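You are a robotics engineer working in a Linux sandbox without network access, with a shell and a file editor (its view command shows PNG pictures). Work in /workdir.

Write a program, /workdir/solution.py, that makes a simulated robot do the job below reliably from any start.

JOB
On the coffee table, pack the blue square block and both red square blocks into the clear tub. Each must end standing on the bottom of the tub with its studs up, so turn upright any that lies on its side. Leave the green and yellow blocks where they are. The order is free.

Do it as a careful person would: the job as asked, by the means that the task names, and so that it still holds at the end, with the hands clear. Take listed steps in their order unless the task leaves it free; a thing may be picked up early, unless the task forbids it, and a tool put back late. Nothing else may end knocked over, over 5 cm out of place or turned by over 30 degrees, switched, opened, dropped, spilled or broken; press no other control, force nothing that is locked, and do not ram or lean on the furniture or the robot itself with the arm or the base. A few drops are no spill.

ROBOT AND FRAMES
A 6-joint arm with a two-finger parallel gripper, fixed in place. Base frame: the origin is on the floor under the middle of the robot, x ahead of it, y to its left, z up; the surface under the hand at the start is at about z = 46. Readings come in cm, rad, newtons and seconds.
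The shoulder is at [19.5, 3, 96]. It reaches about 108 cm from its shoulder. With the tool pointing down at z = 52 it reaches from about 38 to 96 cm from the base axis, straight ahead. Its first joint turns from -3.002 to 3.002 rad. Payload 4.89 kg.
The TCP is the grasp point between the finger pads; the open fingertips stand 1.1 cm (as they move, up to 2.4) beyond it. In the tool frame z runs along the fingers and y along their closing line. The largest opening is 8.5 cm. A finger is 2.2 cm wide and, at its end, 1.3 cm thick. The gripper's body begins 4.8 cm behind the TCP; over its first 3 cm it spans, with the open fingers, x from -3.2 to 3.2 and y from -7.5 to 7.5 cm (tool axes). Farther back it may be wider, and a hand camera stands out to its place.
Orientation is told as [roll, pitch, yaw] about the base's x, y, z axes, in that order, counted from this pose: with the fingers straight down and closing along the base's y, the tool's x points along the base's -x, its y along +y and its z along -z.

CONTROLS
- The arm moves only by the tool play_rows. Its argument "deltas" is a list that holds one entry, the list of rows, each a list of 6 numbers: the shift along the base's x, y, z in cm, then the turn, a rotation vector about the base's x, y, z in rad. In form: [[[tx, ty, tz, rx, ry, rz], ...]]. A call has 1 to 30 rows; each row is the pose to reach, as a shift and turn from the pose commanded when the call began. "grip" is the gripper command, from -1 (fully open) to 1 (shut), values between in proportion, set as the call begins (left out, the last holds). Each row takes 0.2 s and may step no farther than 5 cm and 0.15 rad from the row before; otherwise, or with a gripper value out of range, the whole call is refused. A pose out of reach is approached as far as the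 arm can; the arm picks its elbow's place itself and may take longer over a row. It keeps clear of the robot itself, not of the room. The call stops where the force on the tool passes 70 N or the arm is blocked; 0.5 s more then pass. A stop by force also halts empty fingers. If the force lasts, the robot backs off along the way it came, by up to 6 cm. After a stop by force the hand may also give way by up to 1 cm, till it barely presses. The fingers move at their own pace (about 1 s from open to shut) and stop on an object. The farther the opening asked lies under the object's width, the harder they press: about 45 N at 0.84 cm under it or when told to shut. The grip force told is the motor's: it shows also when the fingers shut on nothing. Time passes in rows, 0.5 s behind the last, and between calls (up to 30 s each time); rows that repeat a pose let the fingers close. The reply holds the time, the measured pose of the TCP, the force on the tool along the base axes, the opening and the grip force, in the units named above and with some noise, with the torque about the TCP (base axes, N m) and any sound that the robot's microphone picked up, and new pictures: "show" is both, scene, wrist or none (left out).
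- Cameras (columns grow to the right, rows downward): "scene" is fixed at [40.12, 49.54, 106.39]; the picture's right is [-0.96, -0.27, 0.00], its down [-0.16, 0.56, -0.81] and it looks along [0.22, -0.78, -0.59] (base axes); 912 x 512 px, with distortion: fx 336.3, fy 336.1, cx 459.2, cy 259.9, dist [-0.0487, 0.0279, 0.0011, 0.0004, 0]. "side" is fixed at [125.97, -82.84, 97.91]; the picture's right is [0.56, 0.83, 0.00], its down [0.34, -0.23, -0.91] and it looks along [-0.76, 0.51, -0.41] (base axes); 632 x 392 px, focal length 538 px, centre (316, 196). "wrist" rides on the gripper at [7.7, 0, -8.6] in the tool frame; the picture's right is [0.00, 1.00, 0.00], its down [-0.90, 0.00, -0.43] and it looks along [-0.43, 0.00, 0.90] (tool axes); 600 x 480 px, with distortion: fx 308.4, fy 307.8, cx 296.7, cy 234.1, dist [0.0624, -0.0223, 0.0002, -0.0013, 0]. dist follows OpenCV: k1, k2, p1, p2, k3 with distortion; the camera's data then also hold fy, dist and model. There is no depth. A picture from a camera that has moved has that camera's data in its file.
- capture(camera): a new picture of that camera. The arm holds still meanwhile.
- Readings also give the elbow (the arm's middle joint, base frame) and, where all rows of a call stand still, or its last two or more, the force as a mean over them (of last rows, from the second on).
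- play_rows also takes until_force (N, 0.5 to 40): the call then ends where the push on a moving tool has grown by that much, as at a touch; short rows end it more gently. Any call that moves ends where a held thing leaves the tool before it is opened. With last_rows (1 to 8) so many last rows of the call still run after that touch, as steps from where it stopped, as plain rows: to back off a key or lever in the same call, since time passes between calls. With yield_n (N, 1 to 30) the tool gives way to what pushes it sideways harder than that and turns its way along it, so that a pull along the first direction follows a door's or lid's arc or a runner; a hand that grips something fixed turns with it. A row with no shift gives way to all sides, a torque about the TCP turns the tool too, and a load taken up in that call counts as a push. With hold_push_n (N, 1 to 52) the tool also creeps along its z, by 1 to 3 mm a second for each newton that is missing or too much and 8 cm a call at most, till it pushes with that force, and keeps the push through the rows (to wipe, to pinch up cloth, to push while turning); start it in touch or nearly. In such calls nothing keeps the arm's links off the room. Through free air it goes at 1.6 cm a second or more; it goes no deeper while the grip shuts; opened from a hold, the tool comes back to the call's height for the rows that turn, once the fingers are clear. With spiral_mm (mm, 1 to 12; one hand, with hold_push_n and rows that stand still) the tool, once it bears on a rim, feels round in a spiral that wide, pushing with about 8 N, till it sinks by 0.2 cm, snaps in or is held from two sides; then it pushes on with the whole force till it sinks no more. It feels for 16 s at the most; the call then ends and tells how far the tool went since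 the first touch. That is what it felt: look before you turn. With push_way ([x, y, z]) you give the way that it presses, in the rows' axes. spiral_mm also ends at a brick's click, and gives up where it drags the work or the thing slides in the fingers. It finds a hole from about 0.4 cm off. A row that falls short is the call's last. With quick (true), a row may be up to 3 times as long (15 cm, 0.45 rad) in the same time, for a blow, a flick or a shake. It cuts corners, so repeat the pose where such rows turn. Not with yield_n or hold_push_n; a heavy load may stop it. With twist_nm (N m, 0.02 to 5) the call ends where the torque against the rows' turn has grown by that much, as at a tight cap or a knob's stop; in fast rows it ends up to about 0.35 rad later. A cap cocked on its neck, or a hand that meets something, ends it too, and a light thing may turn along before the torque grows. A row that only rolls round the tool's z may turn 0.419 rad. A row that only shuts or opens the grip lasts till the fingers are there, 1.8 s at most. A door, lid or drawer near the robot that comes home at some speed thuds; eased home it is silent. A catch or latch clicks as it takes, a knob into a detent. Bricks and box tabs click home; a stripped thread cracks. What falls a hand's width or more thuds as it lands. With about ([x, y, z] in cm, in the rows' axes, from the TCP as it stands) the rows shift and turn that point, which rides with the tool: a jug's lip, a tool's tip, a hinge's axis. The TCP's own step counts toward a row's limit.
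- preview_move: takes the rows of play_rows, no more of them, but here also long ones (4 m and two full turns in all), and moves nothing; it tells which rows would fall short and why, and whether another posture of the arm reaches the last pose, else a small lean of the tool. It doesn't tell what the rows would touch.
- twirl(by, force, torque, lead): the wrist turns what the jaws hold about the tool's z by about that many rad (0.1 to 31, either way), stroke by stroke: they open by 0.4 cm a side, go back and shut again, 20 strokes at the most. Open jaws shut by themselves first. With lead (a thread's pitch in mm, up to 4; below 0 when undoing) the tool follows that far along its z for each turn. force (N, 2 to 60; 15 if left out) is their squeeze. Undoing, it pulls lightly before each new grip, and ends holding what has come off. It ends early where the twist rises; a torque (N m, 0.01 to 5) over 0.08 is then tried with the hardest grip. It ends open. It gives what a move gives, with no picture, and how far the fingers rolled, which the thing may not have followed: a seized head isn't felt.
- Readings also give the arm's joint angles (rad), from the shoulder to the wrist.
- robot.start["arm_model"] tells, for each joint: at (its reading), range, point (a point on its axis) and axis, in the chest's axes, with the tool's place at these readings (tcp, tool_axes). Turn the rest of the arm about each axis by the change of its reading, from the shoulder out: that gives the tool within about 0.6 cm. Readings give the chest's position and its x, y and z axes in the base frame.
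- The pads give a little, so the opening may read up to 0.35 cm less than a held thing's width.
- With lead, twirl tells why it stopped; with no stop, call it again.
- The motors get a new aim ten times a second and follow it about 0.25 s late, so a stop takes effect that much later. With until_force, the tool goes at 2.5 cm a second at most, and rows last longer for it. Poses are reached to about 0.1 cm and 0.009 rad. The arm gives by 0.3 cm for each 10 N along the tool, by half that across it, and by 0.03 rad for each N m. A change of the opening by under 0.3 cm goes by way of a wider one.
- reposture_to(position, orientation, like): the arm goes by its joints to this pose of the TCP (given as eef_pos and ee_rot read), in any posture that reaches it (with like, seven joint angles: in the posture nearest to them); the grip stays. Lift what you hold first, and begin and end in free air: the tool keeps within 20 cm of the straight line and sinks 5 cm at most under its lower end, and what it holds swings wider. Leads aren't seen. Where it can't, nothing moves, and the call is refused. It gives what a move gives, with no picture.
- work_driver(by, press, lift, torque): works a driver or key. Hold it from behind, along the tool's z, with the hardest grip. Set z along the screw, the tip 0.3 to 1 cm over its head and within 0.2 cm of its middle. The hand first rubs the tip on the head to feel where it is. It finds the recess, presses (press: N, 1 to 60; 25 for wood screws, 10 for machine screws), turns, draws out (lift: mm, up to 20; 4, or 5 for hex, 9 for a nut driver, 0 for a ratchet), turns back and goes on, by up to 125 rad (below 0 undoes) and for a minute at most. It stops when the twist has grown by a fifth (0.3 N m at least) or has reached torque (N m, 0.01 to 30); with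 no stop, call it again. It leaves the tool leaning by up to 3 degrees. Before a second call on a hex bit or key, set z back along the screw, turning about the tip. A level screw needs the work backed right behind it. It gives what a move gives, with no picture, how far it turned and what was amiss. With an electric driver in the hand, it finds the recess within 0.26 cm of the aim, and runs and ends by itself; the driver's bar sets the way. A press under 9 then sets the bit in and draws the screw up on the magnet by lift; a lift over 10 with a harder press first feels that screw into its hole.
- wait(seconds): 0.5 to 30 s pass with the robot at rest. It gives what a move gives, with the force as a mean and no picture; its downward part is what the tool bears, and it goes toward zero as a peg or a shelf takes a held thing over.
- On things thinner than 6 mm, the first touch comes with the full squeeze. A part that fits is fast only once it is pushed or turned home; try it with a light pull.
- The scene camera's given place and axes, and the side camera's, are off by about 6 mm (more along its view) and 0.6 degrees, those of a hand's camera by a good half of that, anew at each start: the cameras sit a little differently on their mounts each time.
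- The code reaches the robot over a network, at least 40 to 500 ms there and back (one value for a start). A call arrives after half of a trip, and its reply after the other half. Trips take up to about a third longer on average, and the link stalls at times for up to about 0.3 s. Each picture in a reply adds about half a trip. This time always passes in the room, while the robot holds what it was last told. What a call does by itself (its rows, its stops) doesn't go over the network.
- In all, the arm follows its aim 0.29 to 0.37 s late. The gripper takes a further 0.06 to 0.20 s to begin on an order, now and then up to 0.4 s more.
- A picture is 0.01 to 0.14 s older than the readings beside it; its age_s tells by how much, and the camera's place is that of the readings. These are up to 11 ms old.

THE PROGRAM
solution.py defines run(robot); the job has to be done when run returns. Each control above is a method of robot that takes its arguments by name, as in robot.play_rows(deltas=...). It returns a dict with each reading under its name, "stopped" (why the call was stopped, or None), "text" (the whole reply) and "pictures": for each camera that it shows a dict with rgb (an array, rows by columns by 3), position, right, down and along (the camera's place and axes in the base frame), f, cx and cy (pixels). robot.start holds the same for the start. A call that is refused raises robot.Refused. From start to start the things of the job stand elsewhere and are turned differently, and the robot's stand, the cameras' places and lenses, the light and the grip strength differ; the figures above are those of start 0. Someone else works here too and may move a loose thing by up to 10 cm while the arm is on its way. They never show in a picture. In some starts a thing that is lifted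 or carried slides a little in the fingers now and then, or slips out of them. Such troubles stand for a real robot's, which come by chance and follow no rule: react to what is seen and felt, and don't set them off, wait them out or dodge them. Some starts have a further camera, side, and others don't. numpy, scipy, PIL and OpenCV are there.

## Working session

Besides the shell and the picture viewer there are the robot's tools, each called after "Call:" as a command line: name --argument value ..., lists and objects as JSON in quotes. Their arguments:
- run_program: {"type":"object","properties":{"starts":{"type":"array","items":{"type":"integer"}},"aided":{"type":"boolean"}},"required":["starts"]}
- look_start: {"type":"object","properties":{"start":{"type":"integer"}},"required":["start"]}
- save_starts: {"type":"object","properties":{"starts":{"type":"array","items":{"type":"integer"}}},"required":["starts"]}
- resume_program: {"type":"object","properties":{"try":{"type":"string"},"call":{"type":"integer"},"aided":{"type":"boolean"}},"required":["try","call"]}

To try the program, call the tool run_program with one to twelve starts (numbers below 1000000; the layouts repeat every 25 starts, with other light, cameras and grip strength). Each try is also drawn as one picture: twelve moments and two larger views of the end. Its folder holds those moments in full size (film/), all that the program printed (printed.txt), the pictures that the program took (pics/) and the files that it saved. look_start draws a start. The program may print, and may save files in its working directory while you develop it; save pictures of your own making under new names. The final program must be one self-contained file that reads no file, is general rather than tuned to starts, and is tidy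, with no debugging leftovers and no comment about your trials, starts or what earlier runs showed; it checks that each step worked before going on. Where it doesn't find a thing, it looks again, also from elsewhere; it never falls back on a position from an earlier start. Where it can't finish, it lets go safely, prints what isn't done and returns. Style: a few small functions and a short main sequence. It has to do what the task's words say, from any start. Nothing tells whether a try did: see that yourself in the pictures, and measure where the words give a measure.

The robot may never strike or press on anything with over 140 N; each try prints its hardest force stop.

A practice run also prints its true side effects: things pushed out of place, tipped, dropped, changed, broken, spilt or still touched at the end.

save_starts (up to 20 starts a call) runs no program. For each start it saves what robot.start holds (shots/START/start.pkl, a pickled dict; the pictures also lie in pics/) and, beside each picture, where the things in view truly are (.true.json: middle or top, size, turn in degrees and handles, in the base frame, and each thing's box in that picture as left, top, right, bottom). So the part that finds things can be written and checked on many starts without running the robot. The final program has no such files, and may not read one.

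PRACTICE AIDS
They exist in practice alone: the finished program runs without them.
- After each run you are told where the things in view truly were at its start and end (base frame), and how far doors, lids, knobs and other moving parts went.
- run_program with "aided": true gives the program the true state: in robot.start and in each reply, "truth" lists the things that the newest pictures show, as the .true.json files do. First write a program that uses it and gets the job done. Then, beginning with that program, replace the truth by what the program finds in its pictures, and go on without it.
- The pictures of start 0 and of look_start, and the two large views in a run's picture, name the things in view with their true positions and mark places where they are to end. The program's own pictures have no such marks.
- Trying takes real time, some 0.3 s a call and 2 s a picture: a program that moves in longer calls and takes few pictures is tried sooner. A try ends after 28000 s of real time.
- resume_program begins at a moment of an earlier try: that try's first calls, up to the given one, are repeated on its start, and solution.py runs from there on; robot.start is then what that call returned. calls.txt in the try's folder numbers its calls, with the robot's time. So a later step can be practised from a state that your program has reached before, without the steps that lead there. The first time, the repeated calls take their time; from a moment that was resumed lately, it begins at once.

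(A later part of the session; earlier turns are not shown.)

View /workdir/dev/sheet_old.png

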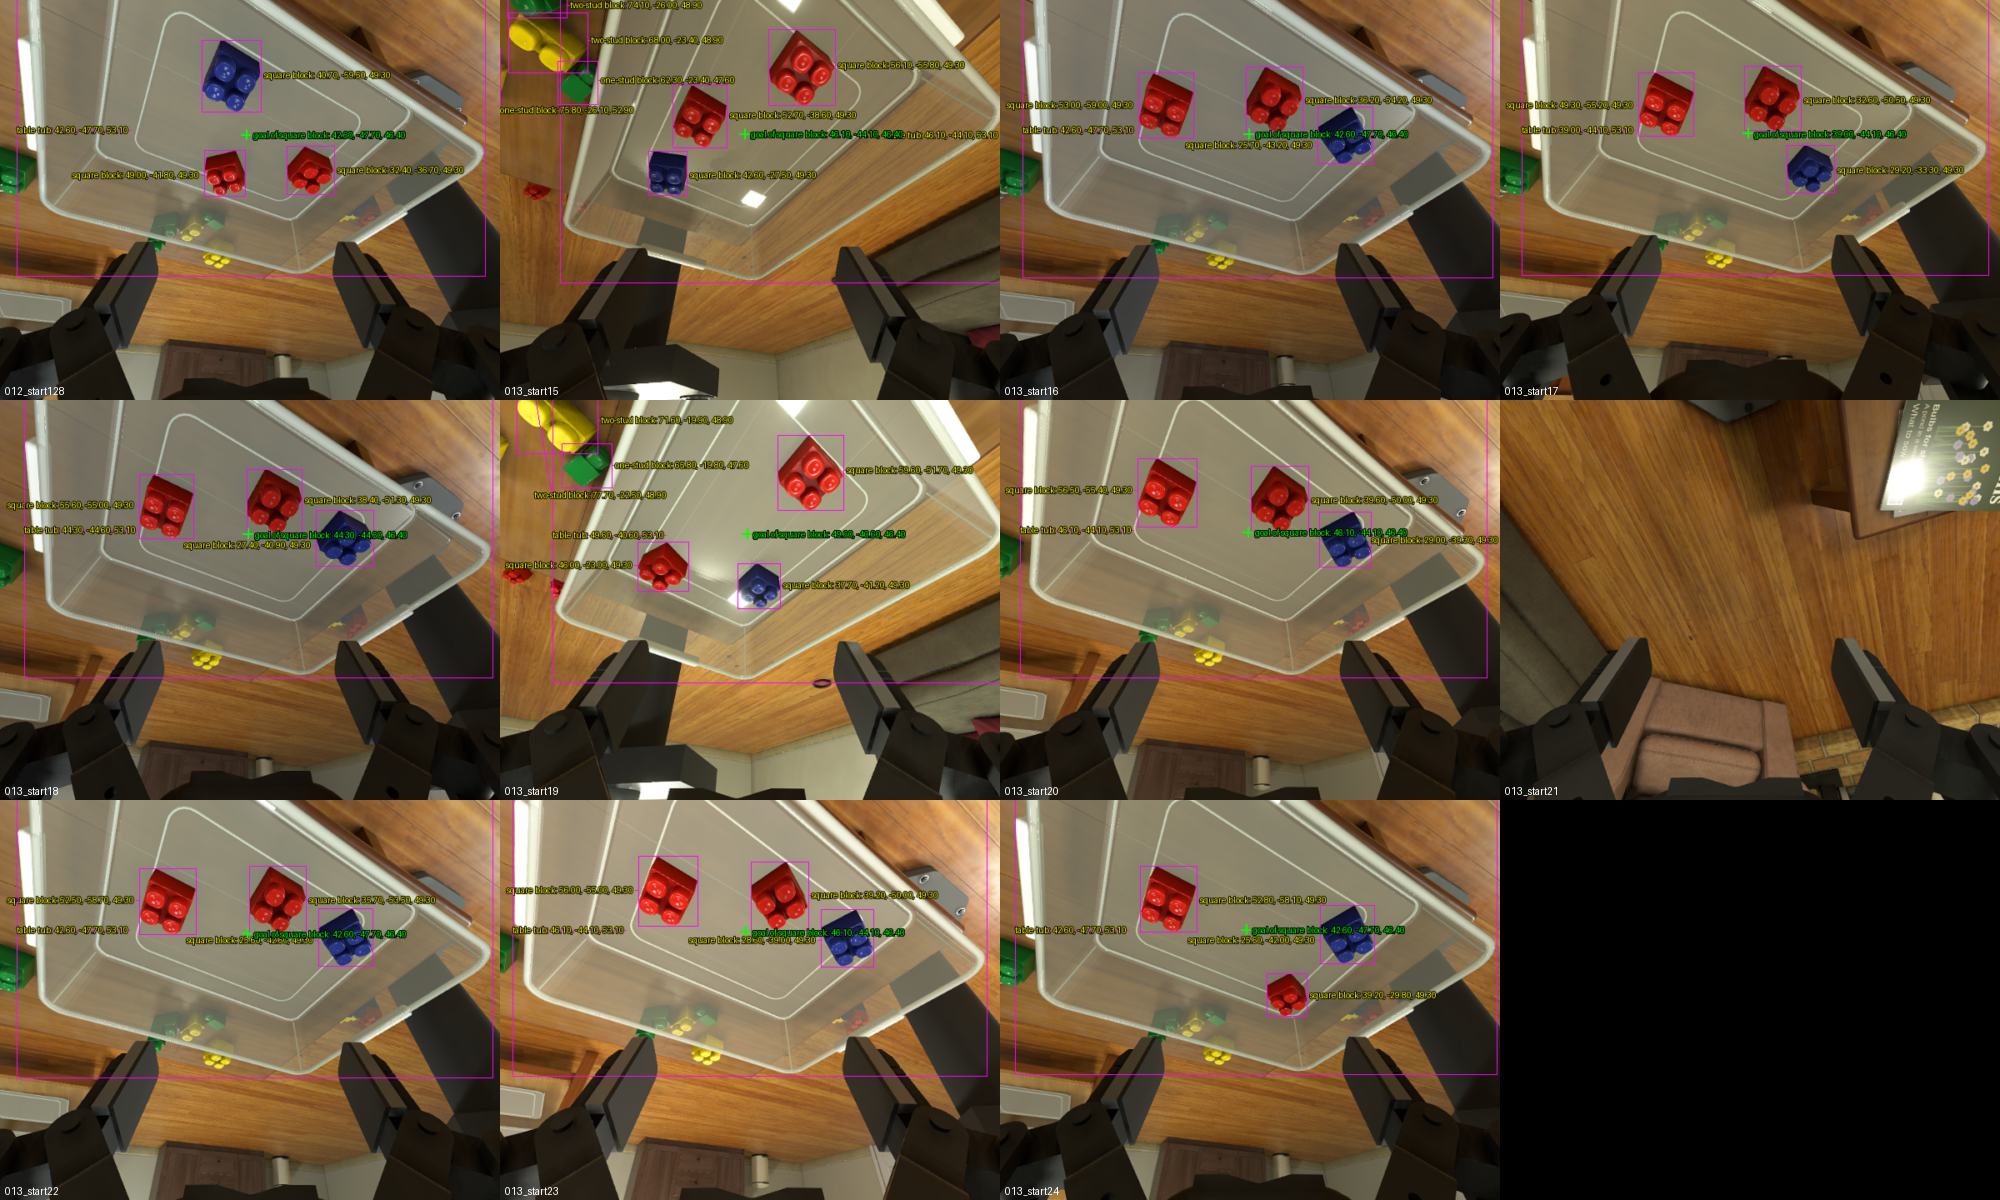

